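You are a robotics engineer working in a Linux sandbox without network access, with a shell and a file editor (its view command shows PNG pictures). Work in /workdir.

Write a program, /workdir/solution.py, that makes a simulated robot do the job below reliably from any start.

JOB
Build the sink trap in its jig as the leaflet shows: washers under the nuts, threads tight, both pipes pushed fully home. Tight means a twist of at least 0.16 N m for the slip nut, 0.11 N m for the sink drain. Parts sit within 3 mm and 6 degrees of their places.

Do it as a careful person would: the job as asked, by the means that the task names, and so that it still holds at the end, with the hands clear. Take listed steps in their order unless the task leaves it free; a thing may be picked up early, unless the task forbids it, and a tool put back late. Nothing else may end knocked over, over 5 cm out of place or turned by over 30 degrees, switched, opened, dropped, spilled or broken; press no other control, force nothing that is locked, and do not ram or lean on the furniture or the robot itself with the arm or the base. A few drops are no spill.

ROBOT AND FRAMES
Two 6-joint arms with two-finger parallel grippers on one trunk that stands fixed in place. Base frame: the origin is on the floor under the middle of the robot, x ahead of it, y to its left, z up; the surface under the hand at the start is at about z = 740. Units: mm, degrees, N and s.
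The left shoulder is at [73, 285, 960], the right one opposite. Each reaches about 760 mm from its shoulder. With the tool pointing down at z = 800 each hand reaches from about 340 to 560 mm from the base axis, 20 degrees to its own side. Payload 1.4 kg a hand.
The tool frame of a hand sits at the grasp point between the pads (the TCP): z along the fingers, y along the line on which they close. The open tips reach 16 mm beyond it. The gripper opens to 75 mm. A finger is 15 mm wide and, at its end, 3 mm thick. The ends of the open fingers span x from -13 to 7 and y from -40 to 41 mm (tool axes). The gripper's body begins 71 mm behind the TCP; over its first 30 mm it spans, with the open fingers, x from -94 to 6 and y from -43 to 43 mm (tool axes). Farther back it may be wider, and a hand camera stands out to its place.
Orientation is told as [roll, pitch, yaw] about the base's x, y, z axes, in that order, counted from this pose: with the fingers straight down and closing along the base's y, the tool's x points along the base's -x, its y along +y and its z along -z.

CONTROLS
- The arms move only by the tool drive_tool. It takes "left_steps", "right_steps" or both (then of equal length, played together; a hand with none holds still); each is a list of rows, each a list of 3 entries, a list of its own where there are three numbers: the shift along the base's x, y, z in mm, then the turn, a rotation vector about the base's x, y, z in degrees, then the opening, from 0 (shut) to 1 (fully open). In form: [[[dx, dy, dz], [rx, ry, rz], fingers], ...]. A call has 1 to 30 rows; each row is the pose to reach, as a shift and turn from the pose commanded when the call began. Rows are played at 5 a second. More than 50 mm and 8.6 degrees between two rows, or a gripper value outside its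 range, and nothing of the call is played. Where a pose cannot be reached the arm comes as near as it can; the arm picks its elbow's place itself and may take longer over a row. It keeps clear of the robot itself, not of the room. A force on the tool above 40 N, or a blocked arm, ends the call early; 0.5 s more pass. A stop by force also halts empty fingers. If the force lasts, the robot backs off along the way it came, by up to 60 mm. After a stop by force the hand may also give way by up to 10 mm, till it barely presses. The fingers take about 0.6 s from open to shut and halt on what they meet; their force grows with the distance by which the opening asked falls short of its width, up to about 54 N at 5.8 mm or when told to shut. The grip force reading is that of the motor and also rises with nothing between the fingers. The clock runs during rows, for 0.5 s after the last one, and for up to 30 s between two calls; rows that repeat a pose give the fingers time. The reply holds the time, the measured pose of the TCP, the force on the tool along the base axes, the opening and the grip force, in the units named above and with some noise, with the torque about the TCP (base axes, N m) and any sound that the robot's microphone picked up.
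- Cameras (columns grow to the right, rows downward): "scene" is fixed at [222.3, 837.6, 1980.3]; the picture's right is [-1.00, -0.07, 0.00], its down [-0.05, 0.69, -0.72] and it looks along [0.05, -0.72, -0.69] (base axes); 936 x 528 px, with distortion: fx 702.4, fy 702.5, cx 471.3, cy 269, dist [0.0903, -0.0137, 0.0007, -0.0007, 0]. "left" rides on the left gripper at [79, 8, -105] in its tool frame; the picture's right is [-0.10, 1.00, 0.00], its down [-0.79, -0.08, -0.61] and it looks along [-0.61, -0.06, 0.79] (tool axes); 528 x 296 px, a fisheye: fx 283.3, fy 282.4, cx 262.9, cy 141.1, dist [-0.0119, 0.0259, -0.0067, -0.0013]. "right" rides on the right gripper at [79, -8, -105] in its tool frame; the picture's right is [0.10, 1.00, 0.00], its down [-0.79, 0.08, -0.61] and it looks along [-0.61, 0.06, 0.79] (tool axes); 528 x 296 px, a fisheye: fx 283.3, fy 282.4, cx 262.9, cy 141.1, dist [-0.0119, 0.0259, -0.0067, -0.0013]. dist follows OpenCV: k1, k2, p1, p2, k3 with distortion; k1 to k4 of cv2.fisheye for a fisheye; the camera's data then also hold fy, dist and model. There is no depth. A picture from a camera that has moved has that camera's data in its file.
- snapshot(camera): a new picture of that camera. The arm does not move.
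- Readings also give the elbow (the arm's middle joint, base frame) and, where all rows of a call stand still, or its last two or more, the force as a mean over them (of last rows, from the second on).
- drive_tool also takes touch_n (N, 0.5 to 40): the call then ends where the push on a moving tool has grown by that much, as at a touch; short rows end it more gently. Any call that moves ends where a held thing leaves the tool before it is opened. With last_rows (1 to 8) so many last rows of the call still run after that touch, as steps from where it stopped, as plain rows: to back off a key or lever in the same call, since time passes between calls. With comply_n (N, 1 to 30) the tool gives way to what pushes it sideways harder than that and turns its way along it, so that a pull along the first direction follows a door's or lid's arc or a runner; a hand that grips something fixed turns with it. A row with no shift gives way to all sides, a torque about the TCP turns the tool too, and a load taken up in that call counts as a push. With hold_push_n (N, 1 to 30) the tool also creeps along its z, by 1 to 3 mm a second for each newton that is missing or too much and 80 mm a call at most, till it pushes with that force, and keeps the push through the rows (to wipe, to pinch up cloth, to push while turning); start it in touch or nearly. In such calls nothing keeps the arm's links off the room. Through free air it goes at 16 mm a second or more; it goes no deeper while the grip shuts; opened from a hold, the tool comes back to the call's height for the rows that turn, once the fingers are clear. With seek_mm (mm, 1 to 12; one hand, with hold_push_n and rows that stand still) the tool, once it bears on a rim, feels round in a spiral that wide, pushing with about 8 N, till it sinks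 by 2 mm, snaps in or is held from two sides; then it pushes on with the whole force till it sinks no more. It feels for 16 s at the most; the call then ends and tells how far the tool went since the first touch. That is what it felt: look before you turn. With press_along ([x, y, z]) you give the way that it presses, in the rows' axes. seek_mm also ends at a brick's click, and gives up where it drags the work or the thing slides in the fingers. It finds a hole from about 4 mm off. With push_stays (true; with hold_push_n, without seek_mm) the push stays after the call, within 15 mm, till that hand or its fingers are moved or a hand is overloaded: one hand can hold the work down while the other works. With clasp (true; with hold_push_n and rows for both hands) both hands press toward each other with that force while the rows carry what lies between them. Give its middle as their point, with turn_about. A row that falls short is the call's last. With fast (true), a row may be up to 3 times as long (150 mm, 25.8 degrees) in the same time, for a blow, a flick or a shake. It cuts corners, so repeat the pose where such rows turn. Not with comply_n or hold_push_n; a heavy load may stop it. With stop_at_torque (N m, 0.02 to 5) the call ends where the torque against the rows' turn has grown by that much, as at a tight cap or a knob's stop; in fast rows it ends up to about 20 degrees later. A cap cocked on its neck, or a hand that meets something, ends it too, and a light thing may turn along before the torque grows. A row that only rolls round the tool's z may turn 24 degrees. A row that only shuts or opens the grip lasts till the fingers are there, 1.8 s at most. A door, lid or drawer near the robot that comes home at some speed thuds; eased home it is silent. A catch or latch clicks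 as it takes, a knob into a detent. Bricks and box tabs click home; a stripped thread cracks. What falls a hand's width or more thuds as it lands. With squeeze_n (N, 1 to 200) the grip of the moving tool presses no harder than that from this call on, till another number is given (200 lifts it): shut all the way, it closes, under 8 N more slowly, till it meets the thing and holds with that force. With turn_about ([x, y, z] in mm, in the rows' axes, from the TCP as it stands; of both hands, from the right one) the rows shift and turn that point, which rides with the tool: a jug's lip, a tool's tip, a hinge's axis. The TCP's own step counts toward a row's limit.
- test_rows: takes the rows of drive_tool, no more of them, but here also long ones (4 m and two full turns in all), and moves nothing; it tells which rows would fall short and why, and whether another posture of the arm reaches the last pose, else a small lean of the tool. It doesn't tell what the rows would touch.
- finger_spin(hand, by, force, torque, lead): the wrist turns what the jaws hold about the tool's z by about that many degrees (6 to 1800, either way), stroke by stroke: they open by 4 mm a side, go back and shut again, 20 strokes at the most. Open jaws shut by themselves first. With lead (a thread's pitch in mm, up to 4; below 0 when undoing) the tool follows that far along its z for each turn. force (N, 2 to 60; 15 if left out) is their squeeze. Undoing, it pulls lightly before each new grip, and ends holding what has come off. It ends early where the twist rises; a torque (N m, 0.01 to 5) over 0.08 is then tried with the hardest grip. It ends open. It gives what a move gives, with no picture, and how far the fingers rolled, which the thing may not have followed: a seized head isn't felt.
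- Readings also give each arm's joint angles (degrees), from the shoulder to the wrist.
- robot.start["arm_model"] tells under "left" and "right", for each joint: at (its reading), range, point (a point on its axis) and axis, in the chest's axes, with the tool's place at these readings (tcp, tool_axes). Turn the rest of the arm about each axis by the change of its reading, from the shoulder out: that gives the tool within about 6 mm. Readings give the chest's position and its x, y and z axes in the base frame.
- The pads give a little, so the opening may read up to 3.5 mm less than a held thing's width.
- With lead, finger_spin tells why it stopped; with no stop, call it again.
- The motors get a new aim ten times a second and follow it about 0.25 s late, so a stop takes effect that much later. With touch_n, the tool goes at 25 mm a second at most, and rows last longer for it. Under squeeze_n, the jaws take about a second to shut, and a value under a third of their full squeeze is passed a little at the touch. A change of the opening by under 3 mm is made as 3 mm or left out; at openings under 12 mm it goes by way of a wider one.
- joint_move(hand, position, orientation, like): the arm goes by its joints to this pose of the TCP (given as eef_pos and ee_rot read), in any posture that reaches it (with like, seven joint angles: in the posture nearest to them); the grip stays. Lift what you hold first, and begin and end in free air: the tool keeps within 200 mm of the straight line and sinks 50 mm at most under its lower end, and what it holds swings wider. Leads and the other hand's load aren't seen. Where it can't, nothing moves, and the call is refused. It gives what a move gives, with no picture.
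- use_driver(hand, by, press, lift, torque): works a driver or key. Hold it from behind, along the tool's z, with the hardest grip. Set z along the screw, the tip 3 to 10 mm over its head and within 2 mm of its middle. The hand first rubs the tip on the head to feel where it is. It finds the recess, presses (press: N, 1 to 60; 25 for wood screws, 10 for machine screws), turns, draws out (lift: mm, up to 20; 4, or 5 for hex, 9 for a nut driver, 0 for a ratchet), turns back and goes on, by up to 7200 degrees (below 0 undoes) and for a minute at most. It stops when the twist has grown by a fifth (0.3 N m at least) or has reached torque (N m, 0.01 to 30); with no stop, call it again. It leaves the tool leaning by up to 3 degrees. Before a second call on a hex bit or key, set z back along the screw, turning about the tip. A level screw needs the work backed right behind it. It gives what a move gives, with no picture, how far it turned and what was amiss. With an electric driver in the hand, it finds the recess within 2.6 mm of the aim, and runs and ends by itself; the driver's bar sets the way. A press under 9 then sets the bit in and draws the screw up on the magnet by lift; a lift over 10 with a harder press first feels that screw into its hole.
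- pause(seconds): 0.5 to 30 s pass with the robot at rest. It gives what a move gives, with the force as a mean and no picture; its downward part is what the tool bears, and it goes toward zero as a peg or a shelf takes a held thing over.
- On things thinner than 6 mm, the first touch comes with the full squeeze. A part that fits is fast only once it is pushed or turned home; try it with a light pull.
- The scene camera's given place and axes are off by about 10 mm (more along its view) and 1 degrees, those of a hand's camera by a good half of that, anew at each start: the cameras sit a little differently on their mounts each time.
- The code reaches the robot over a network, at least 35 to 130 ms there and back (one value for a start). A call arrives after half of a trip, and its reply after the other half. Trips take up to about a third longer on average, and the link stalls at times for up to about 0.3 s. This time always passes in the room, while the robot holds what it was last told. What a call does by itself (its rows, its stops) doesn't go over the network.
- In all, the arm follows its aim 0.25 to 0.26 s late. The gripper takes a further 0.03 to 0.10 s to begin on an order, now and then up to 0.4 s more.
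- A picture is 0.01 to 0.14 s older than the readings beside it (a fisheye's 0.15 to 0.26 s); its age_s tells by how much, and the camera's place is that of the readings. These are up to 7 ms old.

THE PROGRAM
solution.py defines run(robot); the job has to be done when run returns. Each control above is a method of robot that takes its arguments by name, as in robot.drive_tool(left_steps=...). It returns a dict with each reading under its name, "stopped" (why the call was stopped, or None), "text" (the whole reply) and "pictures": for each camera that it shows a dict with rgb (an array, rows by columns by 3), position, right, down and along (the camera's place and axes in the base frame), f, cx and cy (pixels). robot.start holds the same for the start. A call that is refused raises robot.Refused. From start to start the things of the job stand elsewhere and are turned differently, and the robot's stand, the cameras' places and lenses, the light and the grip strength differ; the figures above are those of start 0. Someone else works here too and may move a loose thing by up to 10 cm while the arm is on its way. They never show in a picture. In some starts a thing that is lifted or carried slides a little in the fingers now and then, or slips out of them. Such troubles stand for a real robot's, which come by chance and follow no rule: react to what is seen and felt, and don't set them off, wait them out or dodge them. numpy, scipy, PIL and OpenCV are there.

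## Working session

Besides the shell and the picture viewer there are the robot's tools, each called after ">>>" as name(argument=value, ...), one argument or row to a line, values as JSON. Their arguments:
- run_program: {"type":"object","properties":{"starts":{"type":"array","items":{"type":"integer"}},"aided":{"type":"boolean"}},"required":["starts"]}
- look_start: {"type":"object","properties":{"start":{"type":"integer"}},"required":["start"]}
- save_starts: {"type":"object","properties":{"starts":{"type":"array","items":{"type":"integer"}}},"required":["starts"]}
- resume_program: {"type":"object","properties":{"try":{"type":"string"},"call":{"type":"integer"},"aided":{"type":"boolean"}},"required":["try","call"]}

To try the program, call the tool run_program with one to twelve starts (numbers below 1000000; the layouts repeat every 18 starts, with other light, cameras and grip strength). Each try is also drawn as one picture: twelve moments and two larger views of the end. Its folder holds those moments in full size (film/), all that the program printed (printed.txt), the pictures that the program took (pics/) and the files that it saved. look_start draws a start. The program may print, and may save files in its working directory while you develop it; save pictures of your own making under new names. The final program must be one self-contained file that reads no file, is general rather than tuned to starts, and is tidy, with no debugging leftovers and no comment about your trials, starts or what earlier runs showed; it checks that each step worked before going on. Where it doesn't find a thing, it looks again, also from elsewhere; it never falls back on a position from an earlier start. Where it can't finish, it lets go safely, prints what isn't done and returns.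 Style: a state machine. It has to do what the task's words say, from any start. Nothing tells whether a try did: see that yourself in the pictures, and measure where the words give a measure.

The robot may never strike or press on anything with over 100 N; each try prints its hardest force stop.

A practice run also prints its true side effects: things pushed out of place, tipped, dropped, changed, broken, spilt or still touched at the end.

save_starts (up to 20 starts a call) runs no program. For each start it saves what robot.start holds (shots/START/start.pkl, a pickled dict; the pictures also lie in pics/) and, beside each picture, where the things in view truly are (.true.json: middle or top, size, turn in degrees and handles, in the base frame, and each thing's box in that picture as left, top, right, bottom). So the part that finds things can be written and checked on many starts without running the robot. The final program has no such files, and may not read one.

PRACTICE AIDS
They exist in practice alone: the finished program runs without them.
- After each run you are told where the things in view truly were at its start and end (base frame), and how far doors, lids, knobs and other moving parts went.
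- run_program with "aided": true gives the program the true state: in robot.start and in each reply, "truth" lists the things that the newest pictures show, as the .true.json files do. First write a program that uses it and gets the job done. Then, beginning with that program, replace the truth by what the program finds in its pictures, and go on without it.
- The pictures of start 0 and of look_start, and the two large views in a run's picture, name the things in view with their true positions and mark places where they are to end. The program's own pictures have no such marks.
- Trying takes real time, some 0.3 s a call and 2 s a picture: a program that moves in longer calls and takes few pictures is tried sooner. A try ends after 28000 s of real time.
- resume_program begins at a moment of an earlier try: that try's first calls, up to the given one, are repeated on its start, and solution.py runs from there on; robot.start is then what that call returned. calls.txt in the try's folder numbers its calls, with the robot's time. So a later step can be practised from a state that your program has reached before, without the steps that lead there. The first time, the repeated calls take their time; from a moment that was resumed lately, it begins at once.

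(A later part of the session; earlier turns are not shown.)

```bash
cd /workdir/src; cat d_hand.py e_kin.py f_arm.py g_models.py
```

```text
# ---------------------------------------------------------------- the gripper
# Finger points are (x, u, z) in the tool's frame, with u counted outward from the pad.

FULL_OPENING = 75.0
FINGER_TIP = [(-17.6, 0.5, 1.9), (-4.4, 0.1, 14.5), (7.4, 0.5, 16.0), (6.5, 3.0, 14.5), (6.65, 7.65, -12.5)]
FINGER_EDGES = {-1: [(-46.6, 1.9, -35.6)] + FINGER_TIP + [(6.4, 23.7, -50.1), (3.8, 25.7, -63.0)],
                1: [(-55.2, 1.8, -46.2)] + FINGER_TIP + [(7.1, 24.7, -55.1), (6.8, 25.0, -62.0)]}
SLIDER_EDGES = ([(7.25, -8.0, -64.9), (7.25, -33.0, -64.9)], [(3.3, -35.3, -65.1), (1.5, -35.3, -71.7)])
FINGER_BALLS = np.array([  # x, u, z, radius
    (5.3, 1.6, 14.3, 1.7), (1.0, 1.6, 14.0, 1.7), (-3.2, 1.6, 13.3, 1.7),
    (4.8, 2.1, 9.5, 2.2), (-1.5, 2.1, 9.0, 2.2), (-7.5, 2.1, 8.0, 2.2),
    (4.3, 2.7, 3.0, 2.7), (-5.0, 2.7, 2.5, 2.7), (-14.0, 2.7, 1.5, 2.7),
    (3.6, 3.5, -5.0, 3.5), (-8.0, 3.5, -5.0, 3.5), (-19.0, 3.5, -5.5, 3.5),
    (2.5, 4.6, -15.0, 4.7), (-11.0, 4.6, -15.0, 4.7), (-25.0, 4.6, -15.0, 4.7),
    (0.5, 7.0, -27.0, 7.5), (-16.0, 7.0, -27.0, 7.5), (-32.0, 7.0, -27.0, 7.5),
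    (-2.0, 10.5, -41.0, 10.5), (-21.0, 10.5, -41.0, 10.5), (-40.0, 10.5, -41.0, 10.5),
    (-3.0, 14.0, -57.0, 14.0), (-29.0, 14.0, -57.0, 14.0), (-55.0, 14.0, -57.0, 14.0), (-78.0, 13.0, -68.0, 15.0)])
BODY_BALLS = np.array([(x, y, -78.0, 17.0) for x in (-82, -56, -30, -4) for y in (-32, -11, 11, 32)]
                      + [(-44, 0, -105, 36), (-44, 0, -135, 36), (15, 0, -118, 15), (42, 0, -118, 14), (62, 0, -116, 14)])


def finger_points(points, side, finger, opening):
    P = np.array(points, float)
    P[..., 1] = side * finger * (P[..., 1] + opening / 2)
    return P


def nominal_seat(side):
    """The hand camera's pose in the tool's frame, as designed."""
    return shift(79, -8 * side, -105) @ rot_z(90 - 5.6 * side) @ rot_x(-37.75)


def finger_shape(side, opening):
    lines = [finger_points(FINGER_EDGES[finger], side, finger, opening) for finger in (-1, 1)]
    lines += [finger_points(edge, side, -1, opening) for edge in SLIDER_EDGES]
    return Shape([Lines(*map(list, lines))], (0, 0, -20), 1.0)


def hand_blocks(side, opening):
    """Corners of convex blocks that cover what the hand's own camera sees of it."""
    blocks = [[(x, y, z) for x in (-94, 9) for y in (-47, 47) for z in (-71, -100)],
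              finger_points([(x, u, z) for x in (-15, 7.5) for u in (-35.5, 25) for z in (-64.8, -80)], side, -1, opening),
              finger_points([(x, u, z) for x in (-94, -70) for u in (-35.5, 25) for z in (-64.8, -80)], side, 1, opening)]
    for finger, edge in FINGER_EDGES.items():
        blocks.append(finger_points(FINGER_TIP, side, finger, opening))
        upper = edge[:2] + edge[5:] + [(-70, 2, -63), (-70, 25, -63), (7, 25, -72), (7, 3, -63)]
        blocks.append(finger_points(upper, side, finger, opening))
    return [np.array(block, float) for block in blocks]


@functools.lru_cache(maxsize=200)
def hand_balls(side, opening):
    """Balls (x, y, z, radius) that cover the gripper and its camera."""
    fingers = [finger_points(FINGER_BALLS, side, finger, opening) for finger in (-1, 1)]
    return np.vstack(fingers + [BODY_BALLS, [(83, -8 * side, -110, 24)]])


# ---------------------------------------------------------------- arm kinematics

TOOL_DOWN = np.diag([-1.0, 1.0, -1.0, 1.0])
JOINT_LOW = np.array([-148.0, -88.0, 22.0, -88.0, 3.0, -118.0])
JOINT_HIGH = np.array([173.0, 118.0, 175.0, 88.0, 177.0, 118.0])
STRETCHED = 41.0  # the elbow's angle below which the arm follows its commands poorly
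WRIST_TO_TCP = np.array([44.0, 0.0, 166.3])
UPPER_ARM, FOREARM, WRIST_LINK = 264.0, np.array([-60.0, 0.0, 245.0]), 74.0
STIFFNESS = np.radians([80.0, 80.0, 80.0, 10.0, 10.0, 10.0])  # N m per degree


class Kinematics:
    """One arm's links. side is +1 for the right arm and -1 for its mirror image, the left one."""

    def __init__(self, side):
        self.side = side
        self.base = np.array([60.0, -300.0 * side, 960.0])

    def frames(self, q):
        s, q = self.side, np.moveaxis(np.asarray(q, float), -1, 0)
        F = [shift(self.base) @ rot_z(s * q[0])]
        for link in (shift(20, 0, 0) @ rot_y(q[1]), shift(0, 0, UPPER_ARM) @ rot_y(q[2]), shift(FOREARM) @ rot_y(q[3]),
                     shift(0, 0, WRIST_LINK) @ rot_x(s * (q[4] - 90)), rot_z(s * q[5]), shift(WRIST_TO_TCP)):
            F.append(F[-1] @ link)
        return F

    def tool(self, q):
        return self.frames(q)[-1]

    def axes(self, F):
        signs = (self.side, 1, 1, 1, self.side, self.side)
        return [sign * f[..., :3, column] for f, sign, column in zip(F, signs, (2, 1, 1, 1, 0, 2))]

    def jacobian(self, q, point):
        """Shift of a point that rides with the tool (mm) and turn of the tool (degrees) for each degree of each joint."""
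        F = self.frames(q)
        axes = np.array(self.axes(F))
        return np.hstack([np.radians(np.cross(axes, point - np.array([f[:3, 3] for f in F[:6]]))), axes]).T

    def gravity(self, q):
        """Rough torque of the arm's weight on each joint, N m."""
        F = self.frames(q)
        masses = ((1, 1.3, (0, 0, 132, 1)), (2, 1.0, (-50, 0, 130, 1)), (3, 0.45, (0, 0, 55, 1)), (5, 1.0, (10, 0, 60, 1)))
        middles = [(k, mass, F[k] @ middle) for k, mass, middle in masses]
        torques = []
        for j, axis in enumerate(self.axes(F)):
            moment = sum(mass * (middle - F[j][..., 3]) for k, mass, middle in middles if k >= j)
            torques.append(9.81e-3 * (axis[..., 1] * moment[..., 0] - axis[..., 0] * moment[..., 1]))
        return np.stack(torques, -1)

    def joints(self, T):
        """Joint angles for tool poses; a pose too far away gives a stretched elbow, beyond its range."""
        s = self.side
        wrist = T[..., :3, 3] - T[..., :3, :3] @ WRIST_TO_TCP - self.base
        azimuth = np.degrees(np.arctan2(wrist[..., 1], wrist[..., 0]))
        M = rot_z(-azimuth) @ T
        sway = np.degrees(np.arcsin(np.clip(-M[..., 1, 2], -1, 1)))
        pitch = (np.degrees(np.arctan2(M[..., 0, 2], M[..., 2, 2])) + 60) % 360 - 60
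        roll = np.degrees(np.arctan2(M[..., 1, 0], M[..., 1, 1]))
        r = np.hypot(wrist[..., 0], wrist[..., 1]) - 20 - WRIST_LINK * np.sin(np.radians(pitch))
        z = wrist[..., 2] - WRIST_LINK * np.cos(np.radians(pitch))
        a, b = UPPER_ARM, norm(FOREARM)
        cosine = (r * r + z * z - a * a - b * b) / (2 * a * b)
        bend = np.arccos(np.clip(cosine, -1, 1))
        shoulder = np.degrees(np.arctan2(r, z) - np.arctan2(b * np.sin(bend), a + b * np.cos(bend)))
        elbow = np.degrees(bend + np.arctan2(-FOREARM[0], FOREARM[2])) - 100 * np.maximum(cosine - 1, 0)
        return np.stack([s * azimuth, shoulder, elbow, pitch - shoulder - elbow, 90 + s * sway, s * roll], -1)

    def nearest(self, T, point, low, high):
        """Joint angles within limits for a pose. If need be the tool turns about a point; None if that does not do."""
        q, weights = self.joints(T), np.repeat([1.0, 0.4], 3)
        if np.all((low <= q) & (q <= high)):
            return q
        for _ in range(5):
            q = np.clip(q, low, high)
            here = self.tool(q) @ shift(point)
            miss = weights * difference(here, T @ shift(point))
            q = q + np.linalg.lstsq(weights[:, None] * self.jacobian(q, here[:3, 3]) * ((low < q) & (q < high)), miss, rcond=1e-3)[0]
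        return np.clip(q, low, high) if norm(miss) < 7 else None


def joint_margin(q):
    return np.minimum(q - JOINT_LOW, JOINT_HIGH - q).min(-1)


# How an arm truly stands differs from its readings by joint offsets, by the give of its gears under the
# motors' torque, and by their play.
ARM_ERROR_SPREAD = np.array([2.5] * 6 + [0.02, 0.03, 0.04, 0.3, 0.3, 0.2] + [0.08, 0.02, 0.02, 0.05, 0.06, 0.06])


def arm_bends(errors, gravity, lead):
    give, play = errors[6:12] + [0.06, 0.06, 0.06, 0.5, 0.5, 0.5], errors[12:] + [0.08, 0, 0, 0, 0.02, 0.02]
    torque = gravity - [0, 9, 5, 0, 0, 0] - STIFFNESS * lead
    return errors[:6] + give * torque - play * np.clip(np.divide(lead, [0.25, 1.2, 0.8, 0.7, 0.7, 0.5]), -1, 1)


# ---------------------------------------------------------------- moving an arm

HOME = np.array([0.0, -12.0, 97.0, 70.0, 90.0, 0.0])
JOINT_SETS = np.array([[(k >> j) & 1 for j in range(6)] for k in range(64)], float)


class Trouble(Exception):
    """A step did not work out; the message says how."""


class Arm:
    """One arm. Its joints stick within a dead band round their command, so it is commanded joint by joint."""
    JERK = np.array([0.12, 0.18, 0.28, 0.18, 0.1, 0.1])
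    PULL = np.array([0.35, 0.4, 0.3, 0.3, 0.28, 0.32])
    SHAKE = np.array([[0, 1, -1, 0, 1, 0], [1, 0, 0, 1, 0, 1], [0, -1, 1, 0, -1, 0], [-1, 0, 0, -1, 0, -1]])

    def __init__(self, robot, name, arms):
        self.robot, self.name, self.arms = robot, name, arms
        self.side = 1 if name == 'right' else -1
        self.links = Kinematics(self.side)
        self.errors, self.drift = np.zeros(len(ARM_ERROR_SPREAD)), np.zeros(6)
        self.seat = nominal_seat(self.side)
        self.fingers, self.squeeze = 1.0, 200.0
        self.held, self.hold, self.width = None, IDENTITY, 0.0
        self.bias, self.more_band, self.more_tap = np.array([0, 0.07, -0.2, 0, 0, 0]), np.zeros(6), np.zeros((2, 6))
        self.heard = ''
        self.read(robot.start)
        self.lose_step()

    @property
    def other(self):
        return next(arm for arm in self.arms if arm is not self)

    def read(self, reply):
        told = shift(reply[self.name + '_eef_pos'])
        told[:3, :3] = Rotation.from_euler('xyz', reply[self.name + '_ee_rot'], degrees=True).as_matrix()
        q, noise = np.delete(np.array(reply[self.name + '_joint angles'], float), 2), np.repeat([0.05, 0.03], 3)
        miss, J = difference(self.links.tool(q), told @ TOOL_DOWN) / noise, self.links.jacobian(q, told[:3, 3]) / noise[:, None]
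        self.q = q + np.linalg.solve(J.T @ J + np.eye(6) / 0.03 ** 2, J.T @ miss)
        self.opening = float(reply[self.name + '_gripper_width'])
        self.force, self.torque = (np.array(reply[self.name + key], float) for key in ('_contact_force', '_torque'))

    def call(self, control, **arguments):
        try:
            reply = getattr(self.robot, control)(**arguments)
        except self.robot.Refused as refusal:
            raise Trouble('the robot refused a move (%s)' % refusal)
        for arm in self.arms:
            arm.read(reply)
            if reply['stopped']:
                arm.lose_step()
        self.heard += str(reply.get('heard') or '')
        return reply

    def lose_step(self):
        """After a stop the robot takes the measured pose for the command, which is then known only roughly."""
        self.command, self.in_step, self.way = self.q, False, np.zeros(6)

    # -- where the hand is

    def true_joints(self, q, lead=0.0):
        return q + self.drift + arm_bends(self.errors, self.links.gravity(q), lead)

    def joints(self):
        """How the joints truly stand now."""
        return self.true_joints(self.q, self.command - self.q)

    def tool(self):
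        return self.links.tool(self.joints())

    def readings_for(self, q):
        """The readings at which the joints truly stand at q."""
        return 2 * q - self.true_joints(q, self.balance(q))

    def look(self):
        picture = HandPicture(self.robot.snapshot(camera=self.name)['pictures'][self.name], self)
        picture.place()
        return picture

    # -- commands

    def band(self, q):
        """How far the command runs ahead of joints that move."""
        return np.array([0.18, 0.13 * max(self.links.gravity(q)[1], 4.0), 0.9, 0.72, 0.68, 0.55]) + self.more_band

    def balance(self, q):
        """The lead of the command that just bears the arm and what it holds."""
        if self.held is None:
            return self.bias
        return self.bias + self.load_for(apply(self.links.tool(q) @ self.hold, self.held.shape.middle), self.held.weight * UP, q=q)

    def load_for(self, point, force, torque=(0, 0, 0), q=None):
        """The further lead with which the tool exerts a force (N) at a point, and a torque (N m)."""
        J = self.links.jacobian(self.q if q is None else q, point)
        return (np.degrees(np.asarray(force) @ J[:3]) / 1000 + np.asarray(torque) @ J[3:]) / STIFFNESS

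    def learn_lag(self, slid):
        """Learn from joints that have just slid through free air."""
        surprise = slid * (self.command - self.q - self.balance(self.q) - self.way * self.band(self.q))
        note('lag', self, slid)
        if self.in_step:
            self.bias = self.bias + 0.15 * np.clip(surprise, -0.8, 0.8)
            self.more_band = np.clip(self.more_band + 0.1 * self.way * np.clip(surprise, -0.8, 0.8), -0.4, 0.8)
        self.in_step &= norm(surprise) < 2.2

    def row_count(self, a, b):
        """How many rows it takes at least to go from one set of joint angles to another."""
        probe = self.links.tool(np.linspace(a, b, 9))
        steps = as_nudge(inv(probe[:-1]) @ probe[1:])
        return 8 * max(np.linalg.norm(steps[:, :3], axis=1).max() / 42, np.linalg.norm(steps[:, 3:], axis=1).max() / 7.8,
                       np.abs(b - a).max() / 80)

    def rows_to(self, commands):
        rows = [self.command]
        for command in np.clip(commands, JOINT_LOW, JOINT_HIGH):
            rows += list(np.linspace(rows[-1], command, int(self.row_count(rows[-1], command)) + 2)[1:])
        return rows[1:]

    def eased(self, a, b):
        """The way from a to b, begun and ended gently, so that the arm does not swing."""
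        count = self.row_count(a, b)
        speeds = np.sin(np.linspace(0, np.pi, int(1.15 * count + 2.2 * np.sqrt(count)) + 4)[1:-1]) ** 1.5
        speeds = np.minimum(speeds, 0.8 if count > 8 else 1.0)
        return list(a + np.outer(np.cumsum(speeds) / speeds.sum(), b - a))

    def play(self, commands, rest=1, **options):
        """Run through joint commands. Returns why the robot stopped early, or None."""
        rows = self.rows_to(list(commands) + [commands[-1]] * rest)
        while rows:
            batch, rows = rows[:30], rows[30:]
            origin = self.links.tool(self.command)
            steps = [difference(origin, T) for T in self.links.tool(np.array(batch))]
            steps = [[step[:3].tolist(), step[3:].tolist(), self.fingers] for step in steps]
            reply = self.call('drive_tool', squeeze_n=self.squeeze, **{self.name + '_steps': steps}, **options)
            self.command = batch[-1]
            stopped = reply['stopped'] or next((key for key in reply if 'out of reach' in key), None)
            if stopped:
                self.lose_step()
                return stopped
        return None

    def jump(self, q):
        """Go by the robot's own joint move, after which the command is known exactly."""
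        T = self.links.tool(q)
        angles = Rotation.from_matrix((T @ TOOL_DOWN)[:3, :3]).as_euler('xyz', degrees=True)
        reply = self.call('joint_move', hand=self.name, position=T[:3, 3].tolist(), orientation=angles.tolist(),
                          like=np.insert(q, 2, 0.0).tolist())
        if not reply['stopped']:
            self.command, self.in_step, self.way = np.array(q, float), True, np.zeros(6)

    def follow(self, path, rest=1, load=None, **options):
        """Take the joints along a path, leading each one by its lag, and by load(q) if that is given."""
        commands, here, command, way = [], self.q, self.command, self.way
        for q in path:
            moving = np.abs(q - here) > 0.15
            way, here = np.where(moving, np.sign(q - here), way), np.where(moving, q, here)
            lead = self.balance(q) + way * self.band(q)
            command = np.where(moving, q + lead, command) if load is None else here + lead + load(q)
            commands.append(command)
        self.way = way
        return self.play(commands, rest, **options)

    def joints_for(self, poses, point):
        """True joint angles for poses of the tool that are near the present one."""
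        offset = self.joints() - self.readings_for(self.joints())
        path = [self.links.nearest(T, point, JOINT_LOW + offset + 0.5, JOINT_HIGH + offset - 0.5) for T in poses]
        if any(q is None for q in path):
            raise Trouble('the %s arm cannot reach that far' % self.name)

    def glide(self, goal, pace=10.0, point=(0, 0, 0), force=None, **options):
        """Take a point of the tool in a straight line to where it is at the pose `goal`, by `pace` mm a row at most."""
        def load(q):
            return self.load_for(apply(self.links.tool(q), point), force, q=q)

        start, goal = self.tool() @ shift(point), goal @ shift(point)
        way = difference(start, goal)
        count = int(1.5 * max(norm(way[:3]), 2 * norm(way[3:])) / pace) + 2
        poses = np.array([displaced(start, way * share) for share in (1 - np.cos(np.linspace(0, np.pi, count + 1)[1:])) / 2])
        path = self.joints_for(poses @ inv(shift(point)), point) - self.joints() + self.readings_for(self.joints())
        return self.follow(path, load=None if force is None else load, **options)

    def least_pull(self, way):
        """The short pull, in these directions, that only just stirs the joints."""
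        return way * (1.4 * self.band(self.q) + self.PULL + self.more_tap[(way > 0).astype(int), range(6)])

    def shake(self, goals, point, forces):
        """Draw the tool toward poses while tapping all joints to and fro, so that none sticks and the hand yields like a spring.

        There is one round of taps for each pose, with a force that the tool is to exert at a point.
        """
        path = self.joints_for(goals, apply(inv(self.tool()), point))
        path += np.linspace(self.joints() - path[0], 0, len(path) + 1)[1:]
        levels = [self.readings_for(q) + self.balance(q) + self.load_for(point, force) for q, force in zip(path, forces)]
        self.way = np.zeros(6)
        return self.play([level + self.least_pull(way) for level in levels for way in self.SHAKE] + levels[-1:], rest=0)

    def tap(self, change, load=0.0, free=True):
        """Move joints a little by a short pull, after which none is left on the verge of slipping."""
        before, way, size = self.joints(), np.sign(change), np.abs(change)
        side, level = (way > 0).astype(int), self.readings_for(before) + self.balance(self.q) + load
        stopped = self.play([level + self.least_pull(way) + change + 0.4 * way * (1 - np.exp(-size / 0.7)), level + change], rest=0)
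        moved = way * (self.joints() - before)
        lesson = np.where(moved < 0.06, 0.1 + 0.4 * np.minimum(size, 0.6), 0.35 * np.clip(size - moved, -0.8, 0.5))
        self.more_tap[side, range(6)] = np.clip(self.more_tap[side, range(6)] + free * np.abs(way) * lesson, -1.2, 1.5)
        self.way = np.zeros(6)
        note('tap', self, change, self.joints() - before)
        return stopped

    def best_change(self, miss, point, weights):
        """The joint changes expected to leave the least weighted miss, given that a joint that moves also jerks."""
        A, b = weights @ self.links.jacobian(self.joints(), point), weights @ miss
        B, noise = A * JOINT_SETS[:, None], np.sum(A * A, 0)
        changes = np.linalg.solve(B.swapaxes(1, 2) @ B + np.diag(0.02 + 0.02 * noise), (b @ B)[..., None])[..., 0] * JOINT_SETS
        left = np.sum((changes @ A.T - b) ** 2, 1) + (0.6 * self.JERK ** 2 * JOINT_SETS + 0.05 * changes ** 2) @ noise
        return changes[np.argmin(left)]

    def settle(self, goal, aim, tries=8):
        """Bring the tool to a pose as closely as the aim asks. Returns the weighted miss that is left."""
        for attempt in range(tries + 1):
            miss, point = aim.miss(self.tool(), goal)
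            left = norm(aim.weights @ miss)
            if left < 1.0 or attempt == tries:
                break
            change = self.best_change(miss, point, aim.weights)
            if not change.any():
                break
            far = attempt < 3 and left > 3 and np.abs(self.links.joints(goal) - self.joints()).max() > 4.5
            if self.glide(goal, pace=4, point=aim.point) if far else self.tap(change):
                raise Trouble('the %s hand ran into something' % self.name)
        return left

    def pressing(self, point, force):
        """The command with which the tool, where it stands, exerts a force at a point."""
        load = self.load_for(point, force)
        return self.q + self.balance(self.q) + load + 0.7 * np.clip(load / 0.5, -1, 1) * self.band(self.q)

    def can_keep(self, command):
        """Whether the robot lets the arm stay this far behind its command."""
        lead = difference(self.links.tool(self.q), self.links.tool(command))
        return norm(lead[:3]) < 135 and norm(lead[3:]) < 27

    def relax(self, rows=2):
        """Stop pressing."""
        self.way = np.zeros(6)
        return self.play(np.linspace(self.command, self.readings_for(self.joints()) + self.balance(self.q), rows + 1)[1:], rest=0)

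    def grip(self, opening=0.0, squeeze=200.0):
        self.fingers, self.squeeze = float(np.clip(opening / FULL_OPENING, 0, 1)), squeeze
        return self.play([self.command], rest=2)


class Aim:
    """How exactly a point of the tool is to be placed: across and along an axis, in tilt and in spin about the axis."""

    def __init__(self, point=(0, 0, 0), axis=UP, across=1.0, along=1.0, tilt=1.5, spin=3.0):
        self.point = np.array(point, float)
        on = np.outer(unit(axis), unit(axis))
        self.weights = np.zeros((6, 6))
        self.weights[:3, :3] = on / along + (np.eye(3) - on) / across
        self.weights[3:, 3:] = on / spin + (np.eye(3) - on) / tilt

    def miss(self, tool, goal):
        here = tool @ shift(self.point)
        return difference(here, goal @ shift(self.point)), here[:3, 3]


class HandPicture(Picture):
    """A hand camera's picture, with the state of the arm that took it."""

    def __init__(self, data, arm):
        super().__init__(data)
        self.arm, self.q, self.lead, self.opening = arm, arm.q, arm.command - arm.q, arm.opening
        self.whole, self.hues, self.kind, self.other_q = self.free, None, None, arm.other.q

    def place(self):
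        """Work out the camera's pose, and which pixels the gripper covers, from the present calibration."""
        self.tool = self.arm.links.tool(self.arm.true_joints(self.q, self.lead))
        self.pose = self.tool @ self.arm.seat
        covered = np.zeros(self.whole.shape, np.uint8)
        for block in hand_blocks(self.arm.side, self.opening):
            for corners in block[ConvexHull(block, qhull_options='QJ').simplices]:
                self.paint(covered, apply(inv(self.arm.seat), corners), 1)
        self.free = self.whole & (cv2.dilate(covered, np.ones((5, 5), np.uint8)) == 0)


# ---------------------------------------------------------------- the jig and the parts
# Each part's frame has z up as it is assembled, and its origin at its lowest point.

TABLE, NEUTRAL, WOOD, BROWN, BLUE, RED, UNKNOWN = range(7)
WHITE, CHROME = 7, 8  # two kinds of NEUTRAL


def rectangle(x0, x1, y0, y1, z):
    return [(x0, y0, z), (x1, y0, z), (x1, y1, z), (x0, y1, z), (x0, y0, z)]


def jig_shape():
    """The jig, with x from SINK to WALL and its labels toward -y."""
    plate, wall, cheek = 10.1, 85.8, 76.5
    solids, lines = [Box((-110, -60, 0), (110, 60, plate))], [rectangle(-110, 110, -60, 60, z) for z in (0, plate)]
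    for s in (-1, 1):
        solids += [Box((s * 58.1, -32, plate), (s * 78.2, 32, wall - 1.7)), Box((s * 61, -32, plate), (s * 78.2, 32, wall))]
        lines += [rectangle(s * 19.8, s * 60.6, -53, -38.1, plate), rectangle(s * 61, s * 78.2, -32, 32, wall),
                  [(s * 78.2, -32, plate), (s * 78.2, 32, plate)]]
        for u in (-1, 1):
            solids.append(Box((s * 31.15, u * 17.9, plate), (s * 78.2, u * 32, cheek - 1.7)))
            lines += [[(s * 78.2, u * 32, wall), (s * 78.2, u * 32, plate), (s * 31.15, u * 32, plate),
                       (s * 31.15, u * 32, cheek), (s * 58.1, u * 32, cheek)],
                      [(s * 31.15, u * 32, plate), (s * 31.15, u * 17.9, plate), (s * 31.15, u * 17.9, cheek - 2.9)],
                      [(s * 31.15, u * 32, cheek), (s * 31.15, u * 20.8, cheek)]]
    return Shape(solids + [Lines(*lines)], (0, 0, 30), 130, 1.5)


def turned_shape(profile, rings, hue=None):
    profile = np.array(profile, float)
    (radius, top), bottom = profile.max(0), profile[:, 1].min()
    return Shape([Turned(profile, profile[rings])], (0, 0, (top + bottom) / 2), np.hypot(radius, (top - bottom) / 2) + 1, 0.6, hue)


def bend_leg(length):
    profile = [(14, 0), (17.5, 0), (17.5, length - 30), (21.5, length - 28), (21.5, length), (20, length),
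               (20, length - 3), (16.2, length - 3.1), (16.2, length - 26), (14, length - 26)]
    return Turned(profile, profile[3:6])


def pipe(length):
    return Turned([(14, 0), (16, 0), (16, length), (14, length)], [(16, length), (14, length)])


JIG = jig_shape()
BEND = Shape([(Elbow(40, 17.5, 180), shift(0, 0, 57.5) @ rot_x(-90)), (bend_leg(72.5), shift(-40, 0, 57.5)),
              (bend_leg(52.5), shift(40, 0, 57.5))], (0, 0, 70), 90)
WALL_ARM = Shape([(pipe(45), shift(0, 0, 45) @ rot_x(180)), (Elbow(30, 16, 90), shift(30, 0, 45) @ rot_x(90) @ rot_z(90)),
                  (pipe(125), shift(30, 0, 75) @ rot_y(90))], (70, 0, 50), 105)
TAILPIECE = turned_shape([(14, 0), (16, 0), (16, 73.5), (16, 85), (14, 85)], [0, 1, 2, 3, 4])
NUT = turned_shape([(22, 0), (25.5, 0), (25.5, 18), (24.5, 20), (16.85, 20), (16.85, 16.6), (22, 16.6)], [0, 1, 3, 4, 5])
DRAIN = turned_shape([(16.5, 0), (20, 0), (20, 37), (29, 37), (29, 39), (18, 39), (16.5, 36.5)], [0, 1, 3, 4, 5])
FLANGE = turned_shape([(17.6, 0), (29, 0), (29, 8.8), (25.5, 13), (21.5, 16), (17.6, 16)], [0, 1, 2, 5])
WASHER = turned_shape([(16.5, 0), (18.1, 0), (19, 9.8), (16.5, 9.8)], [0, 1, 2, 3], BLUE)
GASKET = turned_shape([(10.6, 0), (13, 0), (13, 7.3), (16, 7.3), (16, 9.8), (10.6, 9.8)], [0, 1, 3, 4, 5], RED)
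STRAINER = turned_shape([(0, 0), (16.5, 0), (16.5, 12), (21, 12), (21, 13.5), (3, 13.5), (3, 21), (6.3, 21), (6.3, 31.5),
                         (4.3, 33.5), (0, 33.5)], [1, 4, 7, 9])
BOARD = Shape([Box((-110, -67.5, 0), (110, 67.5, 14)), Lines(*[rectangle(-110, 110, -67.5, 67.5, z) for z in (0, 14)])],
              (0, 0, 7), 130, 1.5)
PEG_TOPS = np.array([(x, -35, 22.0) for x in (-75, -5, 65)])
PEGS = Shape([(Turned([(0, 14), (r, 14), (r, top), (0, top)], []), shift(x, y, 0))
              for x, y, r, top in ((-75, -35, 17, 22), (-5, -35, 17, 22), (65, -35, 14, 22), (65, -35, 9, 25), (-75, 30, 13, 34))],
             (0, 0, 20), 110)
LEAFLET = Shape([(Box((-225, 0, 0), (225, 150, 340)), rot_x(-30))], (0, 150, 110), 300, 3.0)
LEAFLET_FACE = apply(rot_x(-33), [(-222, 0, 0), (222, 0, 0), (222, 0, 340), (-222, 0, 340)])
JIG_LABELS = [np.array(rectangle(s * 17, s * 64, -56, -35, 10)[:4], float) for s in (-1, 1)]
```

```bash
cd /workdir/src; cat h_calibrate.py i_find.py j_space.py
```

```text
# ---------------------------------------------------------------- colours and calibration

HUES = np.array([(-0.24, -0.13), (0.0, 0.0), (0.24, -0.42), (0.33, -0.24), (-0.3, 0.28), (0.7, -0.1)], np.float32)


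def colours(picture):
    """Each pixel's colour class, with the grey gripper as the white balance."""
    light = np.log(cv2.GaussianBlur(picture.rgb.astype(np.float32), (0, 0), 0.8) + 4)
    hue = np.dstack([light[..., 0] - light[..., 1], light[..., 2] - light[..., 1]])
    hue -= np.median(hue[picture.whole & ~picture.free], 0)
    kind = np.argmin(np.sum((hue[:, :, None] - HUES) ** 2, -1), -1).astype(np.uint8)
    table = light[..., 1][(kind == TABLE) & picture.free]
    light = light[..., 1] - np.median(table if len(table) > 500 else light[..., 1])
    timber = (kind == WOOD) | (kind == BROWN)
    kind[timber] = np.where(light[timber] - 0.8 * (hue[..., 1][timber] + 0.33) > -0.15, WOOD, BROWN)
    kind[~picture.free] = UNKNOWN
    return kind


def seat_camera(arm, pictures):
    """Find how the camera sits on the hand from the edges of the open fingers, in the mean of several pictures."""
    mean = copy.copy(pictures[0])
    mean.rgb, mean.free = np.mean([p.rgb for p in pictures], 0), mean.whole
    nominal, fingers, found = nominal_seat(arm.side), finger_shape(arm.side, mean.opening), []
    spread = np.array([4, 4, 7, 0.35, 0.35, 0.35])
    for depth in (-14, -7, 0, 7, 14):
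        start = inv(nominal @ shift(0, 0, depth))
        outline = Outline(mean, fingers, start)
        x = np.append(apply(inv(nominal), (0, 0, -10)) - apply(slid(outline, start, 32)[0], (0, 0, -10)), np.zeros(3))
        for stages in ((8, 5, 3), (2, 2)):
            outline = Outline(mean, fingers, inv(nominal @ nudge(x)))
            x, _ = fit(lambda x: [inv(nominal @ nudge(x))], [outline], spread, stages, x)
        found.append((outline.support(inv(nominal @ nudge(x))), nominal @ nudge(x)))
    support, arm.seat = max(found, key=lambda pair: pair[0])
    return support


class Sighting:
    """The jig's pose in one picture, with the weight that each direction of it deserves."""
    ARM_NOISE = np.array([0.5, 0.5, 0.5, 0.12, 0.12, 0.12])

    def __init__(self, picture, T, information):
        self.arm, self.q, self.lead, self.T = picture.arm, picture.q, picture.lead, T
        self.gravity = self.arm.links.gravity(self.q)
        chain = np.stack([1e3 * as_nudge(inv(T) @ nudge(1e-3 * e) @ T) for e in np.eye(6)], 1)
        covariance = 2 * np.linalg.inv(information) + chain @ np.diag(self.ARM_NOISE ** 2) @ chain.T
        self.weights = np.linalg.cholesky(np.linalg.inv(covariance)).T


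def sight_jig(picture, guesses, others=()):
    """Fit the jig from each guess of its pose in the camera's frame. Returns the best support and its sighting."""
    best = 0.0, None
    for T, stages in guesses:
        for reaches in stages:
            outline = Outline(picture, JIG, T, others)
            x, information = fit(lambda x: [T @ nudge(x)], [outline], [20, 20, 20, 5, 5, 5], reaches)
            T = T @ nudge(x)
        support = outline.support(T) * min(1.0, outline.count / 120)
        if support > best[0]:
            best = support, Sighting(picture, T, information)
    return best


def search_jig(picture):
    """Look for the jig round the largest brown patch that lies on the table."""
    kind = colours(picture)
    count, labels, stats, _ = cv2.connectedComponentsWithStats((kind == BROWN).astype(np.uint8))
    for label in 1 + np.argsort(-stats[1:, cv2.CC_STAT_AREA])[:2]:
        patch = labels == label
        border = (cv2.dilate(patch.astype(np.uint8), np.ones((15, 15), np.uint8)) > 0) & ~patch
        if patch.sum() < 700 or np.mean(kind[border] == TABLE) < 0.25 or np.mean(picture.free[border]) < 0.75:
            continue
        middle = np.median(picture.on_level(np.argwhere(patch)[:, ::-1], TABLE_Z + 25), 0) - 25 * UP
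        trials = []
        for yaw in heading(middle) - 90 + np.arange(-72, 73, 9):
            T = inv(picture.pose) @ shift(middle) @ rot_z(yaw)
            outline = Outline(picture, JIG, T, spacing=5)
            if outline.count > 30:
                T = slid(outline, T, 24)[0]
                trials.append((outline.match_at(T, np.zeros((1, 2)))[0], T))
        trials.sort(key=lambda pair: -pair[0])
        return sight_jig(picture, [(T, ((10, 8, 6), (5, 3, 2))) for _, T in trials[:3]])
    return 0.0, None


def calibrate(arms, sightings, jig):
    """Fit both arms' errors and the jig's pose to all sightings of the jig. Returns the jig's pose."""
    groups = [[s for s in sightings if s.arm is arm] for arm in arms]
    stacks = [[np.array([getattr(s, key) for s in group]) for key in ('q', 'gravity', 'lead', 'T', 'weights')] for group in groups]
    level = shift(jig[0, 3], jig[1, 3], TABLE_Z) @ rot_z(heading(jig[:3, 0]))

    def misses(x):
        pose, rows = level @ shift(x[:3]) @ rot_z(x[3]), [x[:4] / [200, 200, 0.4, 30]]
        for arm, errors, (q, gravity, lead, T, weights) in zip(arms, x[4:].reshape(2, -1), stacks):
            rows.append(errors / ARM_ERROR_SPREAD)
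            if len(q):
                camera = arm.links.tool(q + arm_bends(errors, gravity, lead)) @ arm.seat
                miss = (weights @ as_nudge(inv(camera @ T) @ pose)[..., None])[..., 0]
                rows.append((miss / (1 + np.sum(miss ** 2, 1, keepdims=True) / 40) ** 0.25).ravel())
        return np.concatenate(rows)

    x = least_squares(misses, np.concatenate([np.zeros(4)] + [arm.errors for arm in arms]), method='lm',
                      x_scale=np.concatenate([[5, 5, 0.4, 1], ARM_ERROR_SPREAD, ARM_ERROR_SPREAD]), ftol=1e-4).x
    for arm, errors in zip(arms, x[4:].reshape(2, -1)):
        arm.errors = errors
    return level @ shift(x[:3]) @ rot_z(x[3])


# ---------------------------------------------------------------- finding things

TABLE_END, TABLE_FRONT = 594.0, 336.0  # how far the table reaches from the jig: to either side, and toward the robot


class Thing:
    """Something on the table. tilts are the turns about its x in which it can come to rest, the usual one first."""

    def __init__(self, name, shape, colour=CHROME, tilts=(0,), is_round=True, pose=None):
        self.name, self.shape, self.colour, self.tilts, self.is_round, self.pose = name, shape, colour, tilts, is_round, pose

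    @property
    def middle(self):
        return apply(self.pose, self.shape.middle)

    @property
    def is_soft(self):
        return self.colour in (BLUE, RED)

    def resting(self, tilt):
        """Its pose when it rests with this tilt, its middle over the origin."""
        T = rot_x(tilt) @ shift(-self.shape.middle)
        return shift(0, 0, -apply(T, self.shape.surface(1.5))[:, 2].min()) @ T

    def distance(self, P):
        return self.shape.distance(apply(inv(self.pose), P))


def evidence(picture, colour):
    """For each pixel, how much it speaks for (up to 1) or against (down to -1) a thing of this colour."""
    votes = np.array([-1, -1, -1, -1, -1, -1, 0], np.float32)
    votes[NEUTRAL] = 0 if colour == BLUE else -1
    votes[NEUTRAL if colour in (WHITE, CHROME) else colour] = 1
    if colour == WHITE:  # white bleeds into its darker surroundings
        return cv2.erode(votes[picture.kind], np.ones((3, 3), np.uint8))
    return votes[picture.kind]


def stencil(xy, cell, half, sure=slice(None)):
    """Weights on a square grid that add up to 1 over the sure points and to -1 over a band round all of them."""
    def covered(points):
        mask = np.zeros((2 * half + 1, 2 * half + 1), np.uint8)
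        i = np.clip(np.round(points / cell).astype(int) + half, 0, 2 * half)
        mask[i[:, 1], i[:, 0]] = 1
        return cv2.morphologyEx(mask, cv2.MORPH_CLOSE, np.ones((3, 3), np.uint8))

    whole, band = covered(xy), cv2.getStructuringElement(cv2.MORPH_ELLIPSE, (7, 7))
    outside, inside = cv2.dilate(whole, band) - whole, covered(xy[sure]) * (1 - 0.6 * cv2.erode(whole, band))
    return (inside / inside.sum() - outside / outside.sum()).astype(np.float32)


def seen_from_above(P):
    """Which of a surface's points are uppermost."""
    cells = np.round((P[:, :2] - P[:, :2].min(0)) / 2.5).astype(int)
    top = np.full(cells.max(0) + 1, -np.inf)
    np.maximum.at(top, tuple(cells.T), P[:, 2])
    return P[:, 2] > top[tuple(cells.T)] - 2


def shine(picture, shape, T):
    """How much lighter than the table the lighter parts of a thing are; this tells white plastic from chrome."""
    P = shape.surface(3.0)
    uv = picture.project(apply(T, P[~shape.hides(P, inv(T)[:3, 3])]))
    uv, green = uv[picture.shows(uv)], picture.rgb[..., 1] + np.float32(4)
    if len(uv) < 10 or not np.any(picture.kind == TABLE):
        return 0.55
    return float(np.log(np.percentile(sample(green, uv[None]), 80) / np.median(green[picture.kind == TABLE])))


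class TopView:
    """Where the pictures show a colour, seen from above on one level."""
    CELL = 3.0

    def __init__(self, pictures, colour, jig, height, depth):
        self.turn = rot_z(heading(jig[:3, 0]))
        self.points = apply(jig, plane_grid(np.arange(-TABLE_END, TABLE_END, self.CELL), np.arange(-TABLE_FRONT, depth, self.CELL), height))
        votes, weights = 0.0, 1e-3
        for picture in pictures:
            uv, ray = picture.pixels(self.points), self.points - picture.pose[:3, 3]
            trust = np.array([1, 1, 1, 0.1, 1, 1, 0], np.float32)[picture.kind]
            weight = sample(trust, uv) * (1e5 * ray[..., 2] / np.linalg.norm(ray, axis=-1) ** 3) ** 2
            votes, weights = votes + weight * sample(evidence(picture, colour), uv), weights + weight
        self.map = (votes / weights).astype(np.float32)

    def erase(self, thing, margin):
        near = np.linalg.norm(self.points - thing.middle, axis=-1) < thing.shape.radius + margin
        self.map[near] = np.where(thing.distance(self.points[near]) < margin, -1, self.map[near])

    def best_places(self, weights_at, yaws, count, apart):
        """The best (score, pose) pairs for a pattern whose weights are given for each yaw."""
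        scores = np.array([cv2.filter2D(self.map, -1, weights_at(yaw), borderType=cv2.BORDER_REPLICATE) for yaw in yaws])
        best, places = scores.max(0), []
        for _ in range(count):
            i = np.unravel_index(np.argmax(best), best.shape)
            places.append((best[i] / 2, shift(*self.points[i][:2], TABLE_Z) @ self.turn @ rot_z(yaws[np.argmax(scores[:, i[0], i[1]])])))
            best[np.linalg.norm(self.points - self.points[i], axis=-1) < apart] = -2
        return places

    def places_for(self, thing, tilt, count):
        rest = thing.resting(tilt)
        P, half = apply(rest, thing.shape.surface(1.5)), int(thing.shape.radius / self.CELL) + 4
        lopsided = not thing.is_round or tilt % 180
        yaws = np.arange(0, 360, 6 if thing.shape.radius > 40 else 30) if lopsided else [0]
        places = self.best_places(lambda yaw: stencil(apply(rot_z(yaw), P)[:, :2], self.CELL, half), yaws, count, 30)
        return [T @ rest for score, T in places if score > 0.12]


def find_leaflet(pictures, jig):
    """The pose of the leaflet's lower edge."""
    view = TopView(pictures, NEUTRAL, jig, 0, 380)
    grid = view.CELL * plane_grid(np.arange(-85, 86), np.arange(-55, 56), 0)

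    def weights_at(yaw):
        x, y, _ = np.moveaxis(apply(rot_z(-yaw), grid), -1, 0)
        inside = (np.abs(x) < 220) & (y > 0) & (y < 40)
        outside = (np.abs(x) < 240) & (np.abs(y) < 30) & ~inside
        return (inside / inside.sum() - outside / outside.sum()).astype(np.float32)

    score, pose = view.best_places(weights_at, np.arange(-30, 31, 2), 1, 0)[0]
    return pose if score > 0.5 else None


def in_camera(picture, things):
    return [(thing.shape, inv(picture.pose) @ thing.pose) for thing in things]


def silhouette_match(picture, thing, T, others, reach):
    """Slide a thing's silhouette, at pose T in the camera's frame, by up to `reach` mm onto its colour.

    Returns the match (up to 1), the share of the silhouette that could be judged, and the pose.
    """
    cell = np.clip(thing.shape.radius / 35, 1.0, 2.5)
    middle = apply(T, thing.shape.middle)
    facing, depth = swing(UP, middle), norm(middle)
    half, play = int(1.15 * thing.shape.radius / cell) + 4, int(reach / cell)
    P = apply(inv(facing) @ T, thing.shape.surface(1.5))
    mirrors_no_table = seen_from_above(apply(picture.pose @ facing, P)) if thing.colour == CHROME else slice(None)
    weights = stencil(P[:, :2] / P[:, 2:] * depth, cell, half, mirrors_no_table)
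    line = cell * np.arange(-half - play, half + play + 1)
    grid = apply(facing, plane_grid(line, line, depth))
    patch = sample(evidence(picture, thing.colour), picture.project(grid))
    known = sample((picture.kind != UNKNOWN).astype(np.float32), picture.project(grid))
    for shape, U in others:
        hidden = shape.hides(apply(inv(U), grid[::3, ::3].reshape(-1, 3) * (1 - 25 / depth)), inv(U)[:3, 3])
        known[np.kron(hidden.reshape(grid[::3, ::3].shape[:2]), np.ones((3, 3), bool))[:len(line), :len(line)]] = 0
    scores = cv2.matchTemplate(patch * known, weights, cv2.TM_CCORR)
    judged = cv2.matchTemplate(known, np.abs(weights), cv2.TM_CCORR)
    away = np.linalg.norm(plane_grid(*[np.arange(-play, play + 1)] * 2, 0), axis=-1) / max(play, 1)
    i, j = np.unravel_index(np.argmax(scores / (judged + 0.5) - 0.1 * away ** 2), scores.shape)
    return scores[i, j] / (judged[i, j] + 0.05), judged[i, j] / 2, swing(middle, grid[half + i, half + j]) @ T


def locate(thing, guess, pictures, others, reach=20.0, least=0.0, chance=None):
    """Fit a thing, starting from a guess of its pose, in the pictures that show it best. Returns a score and its pose.

    With a source of chance, a poor fit is followed by wider searches.
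    """
    shape, middle = thing.shape, apply(guess, thing.shape.middle)
    others = [other for other in others if norm(other.middle - middle) < other.shape.radius + shape.radius + 90]
    skin = apply(guess, shape.surface(8.0))
    worth = {p: np.mean(p.shows(p.pixels(skin))) ** 2 * 300 / max(norm(p.pose[:3, 3] - middle), 150) for p in pictures}
    views = []
    for p in sorted(pictures, key=worth.get, reverse=True)[:5]:
        if worth[p] > 0.1 * max(worth.values()) > 0:
            match, judged, T = silhouette_match(p, thing, inv(p.pose) @ guess, in_camera(p, others), reach)
            views.append((judged * worth[p] + 1e-6, match, p, p.pose @ T))
    views = sorted(views, key=lambda view: -view[0])[:3]
    if not views:
        return 0.0, guess
    weights, matches, pictures, poses = zip(*[view for view in views if view[0] > 0.2 * views[0][0]])
    match = np.average(matches, weights=weights)
    if match < least:
        return 0.0, guess

    rays = [unit(apply(T, shape.middle) - p.pose[:3, 3]) for p, T in zip(pictures, poses)]
    across = [np.eye(3) - np.outer(ray, ray) for ray in rays]
    prior = np.diag([0.01, 0.01, 0.15])
    centre = np.linalg.solve(prior + sum(across), prior @ middle + sum(A @ p.pose[:3, 3] for A, p in zip(across, pictures)))
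    start = shift(centre - middle) @ guess
    slips = [turn_vector(swing(centre - p.pose[:3, 3], ray))@p.pose[:3, :3] for p, ray in zip(pictures, rays)]

    def pose_of(x):
        return about(centre, nudge(x)) @ start

    def poses_of(x):
        return [turn(slip) @ inv(p.pose) @ pose_of(x) for p, slip in zip(pictures, x[6:].reshape(-1, 3))]

    def outlines_at(x):
        return [Outline(p, shape, T, in_camera(p, others)) for p, T in zip(pictures, poses_of(x))]

    def attempt(x, first_stages):
        for stages in (first_stages, (3, 2)):
            outlines = outlines_at(x)
            x, _ = fit(poses_of, outlines, spread, stages, x)
        return np.average([outline.support(T) for outline, T in zip(outlines, poses_of(x))], weights=weights), x

    first, spread = np.append(np.zeros(6), slips), np.array([10, 10, 4, 3, 3, 8] + [0.5, 0.5, 0.2] * len(pictures))
    support, x = attempt(first, (6, 4))
    for share in (0.4, 0.7, 0.5) if chance else ():
        if support < 0.85:
            found = sought(poses_of, outlines_at(first)[:1], np.diag((share * spread) ** 2), first, chance)
            support, x = max((support, x), attempt(found, (3,)), key=lambda one: one[0])
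    match = np.average([silhouette_match(p, thing, T, in_camera(p, others), 2)[0] for p, T in zip(pictures, poses_of(x))], weights=weights)
    light = np.average([shine(p, shape, T) for p, T in zip(pictures, poses_of(x))], weights=weights)
    doubt = {WHITE: 0.6 - light, CHROME: light - 0.5}.get(thing.colour, 0.0)
    return (match + support) / 2 - 0.5 * max(doubt, 0.0), pose_of(x)


def thread_vote(picture, T, others):
    """Above zero if the tailpiece, at pose T in the camera's frame, shows its thread at its upper end.

    The thread breaks the streaks of light that run along the smooth tube.
    """
    eye = inv(T)[:3, 3]
    around = np.radians(heading(eye)) + np.arcsin(np.linspace(-0.75, 0.75, 21))[:, None]
    light = np.log(picture.rgb.astype(np.float32).mean(2) + 25)
    breaks = []
    for heights in (85 - np.arange(6, 22, 0.5), np.arange(6, 22, 0.5)):
        P = apply(T, np.stack(np.broadcast_arrays(16 * np.cos(around), 16 * np.sin(around), heights), -1))
        uv = picture.project(P)
        seen = picture.shows(uv)
        for shape, U in others:
            seen &= ~shape.hides(apply(inv(U), P.reshape(-1, 3)), inv(U)[:3, 3]).reshape(seen.shape)
        strips = sample(light, uv)[seen.all(1)]
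        if len(strips) < 10:
            return 0.0
        steps = np.sqrt(np.abs(strips[:, 4:] - strips[:, :-4]) + 0.004).mean(0) ** 2
        breaks.append(steps[4:15].max() / (steps[19:].mean() + 0.02))
    return float(np.log(breaks[0] / breaks[1]))


# ---------------------------------------------------------------- keeping clear of things

FAR, ROOMY = 40.0, 22.0
LEVERS = np.radians([650.0, 600.0, 450.0, 260.0, 200.0, 110.0])  # mm that the hand moves for a degree of each joint
LINK_BALLS = {1: [(0, 0, 80, 42), (0, 0, 140, 40), (0, 0, 200, 40), (0, 0, 264, 46)],
              2: [(-45, 0, 55, 40), (-60, 0, 105, 36), (-60, 0, 150, 36), (-60, 0, 195, 36), (-60, 0, 245, 46)],
              3: [(0, 0, 37, 40), (0, 0, 74, 46)]}
TRUNK = Thing('trunk', Shape([Box((-90, -440, 805), (168, 440, 905)), Box((-110, -65, 890), (20, 65, 1600))], (0, 0, 900), 700, 5.0),
              pose=IDENTITY)


def moved_balls(T, balls):
    balls = np.asarray(balls, float)
    P = apply(T, balls[:, :3])
    return np.concatenate([P, np.broadcast_to(balls[:, 3:], P.shape[:-1] + (1,))], -1)


def load_balls(thing, hold):
    """Balls that cover a thing held at pose `hold` in the tool's frame."""
    P = thing.shape.surface(14.0 if thing.shape.radius > 40 else 10.0)
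    return moved_balls(hold, np.hstack([P, np.ones((len(P), 1))]))


def tool_balls(arm, opening=None):
    """Balls, in the tool's frame, that cover the hand and what it holds now."""
    balls = hand_balls(arm.side, arm.opening if opening is None else opening)
    return balls if arm.held is None else np.vstack([balls, load_balls(arm.held, arm.hold)])


def arm_balls(arm, q, on_tool):
    """The balls of the links, then those on the tool, in the base frame, for true joint angles q."""
    F = arm.links.frames(q)
    return np.concatenate([moved_balls(F[k], balls) for k, balls in LINK_BALLS.items()] + [moved_balls(F[-1], on_tool)], -2)


def ball_thing(balls):
    middle = balls[:, :3].mean(0)
    radius = np.max(np.linalg.norm(balls[:, :3] - middle, axis=1) + balls[:, 3])
    return Thing('arm', Shape([Balls(balls)], middle, radius, 2.0), pose=IDENTITY)


def ball_things(balls):
    """An arm's balls as two obstacles: its links and its hand."""
    return [ball_thing(group) for group in np.split(balls, [sum(map(len, LINK_BALLS.values()))])]


def gaps_to_each(balls, things):
    """The least distance, up to FAR, from each set of balls to the table and to each of the things."""
    P, r = balls[..., :3], balls[..., 3]
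    each = [np.min(P[..., 2] - TABLE_Z - r, -1)]
    for thing in things:
        gap, near = np.full(r.shape, FAR), np.linalg.norm(P - thing.middle, axis=-1) - r < thing.shape.radius + FAR
        if near.any():
            gap[near] = thing.distance(P[near]) - r[near]
        each.append(gap.min(-1))
    return np.minimum(each, FAR)


def gaps(balls, things):
    return gaps_to_each(balls, things).min(0)


def ball_gap(some, others):
    some, others = some.reshape(-1, 4), others.reshape(-1, 4)
    return (cdist(some[:, :3], others[:, :3]) - some[:, 3:] - others[:, 3]).min()


def travel(a, b):
    """A measure, in mm, of the way between two sets of joint angles."""
    return np.linalg.norm((np.asarray(b) - a) * LEVERS, axis=-1)


def cheapest_route(start, moves, is_goal, effort=4000):
    """Best-first search that tests a move only once it looks best. Returns the moves' details, or None.

    moves(state) yields (cost, estimate of the rest, next state, test); test() gives None or (further cost, detail).
    """
    order = itertools.count()
    heap, reached = [(0.0, next(order), 0.0, start, None, [])], set()
    while heap and effort > 0:
        estimate, _, cost, state, test, route = heapq.heappop(heap)
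        if state in reached:
            continue
        if test is not None:
            effort -= 1
            result = test()
            if result is not None:
                heapq.heappush(heap, (estimate + result[0], next(order), cost + result[0], state, None, route + [result[1]]))
        elif is_goal(state):
            return route
        else:
            reached.add(state)
            for step, rest, following, test in moves(state):
                heapq.heappush(heap, (cost + step + rest, next(order), cost + step, following, test, route))
    return None


def find_path(arm, start, goal, on_tool, things, room, slope, chance, peril=None):
    """Joint angles to pass through from start to goal, keeping `room` from all things.

    From those that are nearer than that at one of the ends, the way has to draw off at least at this slope.
    With peril(joint angles), the way is to be low in that as well as short.
    """
    ends = np.array([start, goal])
    tight = gaps_to_each(arm_balls(arm, ends, on_tool), things) - 1.5
    tools = arm.links.tool(ends)
    backed = [shift(0, 0, up) @ tools @ shift(0, 0, -back) for up, back in ((30, 0), (60, 0), (0, 50), (40, 40), (110, 0), (80, 60), (170, 50))]
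    if peril:
        between = arm.links.tool(np.linspace(start, goal, 8))
        lowest = np.min(moved_balls(between, on_tool) @ [0, 0, 1, -1.0], -1)
        backed += [shift(np.outer(TABLE_Z + height - lowest, UP)) @ between for height in (100, 125, 160, 220)]
    homes = [[q[0], *HOME[1:]] for q in ends] + [[q[0], -25, 90, *q[3:]] for q in ends]
    centres = np.vstack([ends, homes])
    scattered = centres[chance.integers(len(centres), size=60)] + chance.normal(size=(60, 6)) * [15, 15, 15, 20, 20, 30]
    vias = np.vstack([arm.links.joints(np.vstack(backed)), homes, scattered])
    vias = vias[joint_margin(vias) > 3]
    nodes = np.vstack([ends, vias[gaps(arm_balls(arm, vias, on_tool), things) > room]])

    def test(i, j):
        Q = np.linspace(nodes[i], nodes[j], int(travel(nodes[i], nodes[j]) / 12) + 2)
        needed = np.minimum(room, np.min(tight[..., None] + slope * travel(ends[:, None], Q), 1))
        return (0.0, nodes[j]) if np.all(gaps_to_each(arm_balls(arm, Q, on_tool), things) > needed) else None

    def moves(i):
        weights = 0.3 + peril(np.linspace(nodes[i], nodes, 5)).mean(0) if peril else 1.0
        for j, (step, rest) in enumerate(zip(weights * travel(nodes[i], nodes), travel(nodes[1], nodes))):
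            yield step + 40, rest, j, functools.partial(test, i, j)

    return cheapest_route(0, moves, lambda i: i == 1, 700 if peril else 300)


def outward(azimuth, tilt, roll=0.0):
    """Orientation of a tool that leans from straight down toward an azimuth."""
    return rot_z(azimuth) @ rot_y(-np.asarray(tilt, float)) @ TOOL_DOWN @ rot_z(roll)


def viewpoints(arm, target, near, far, dip, chance, count=2500):
    """True joint angles at which the camera sees a target `dip` degrees beyond the fingertips, and their ranges."""
    R = outward(heading(target - arm.links.base) + chance.uniform(-55, 55, count), chance.uniform(-25, 45, count),
                chance.uniform(-45, 45, count))
    ranges = chance.uniform(near, far, count)
    seen = apply(arm.seat @ rot_x(dip), ranges[:, None] * UP)
    Q = arm.links.joints(shift(target) @ R @ shift(-seen))
    usable = (joint_margin(Q) > 4) & (Q[:, 2] > STRETCHED)
    return Q[usable], ranges[usable]
```

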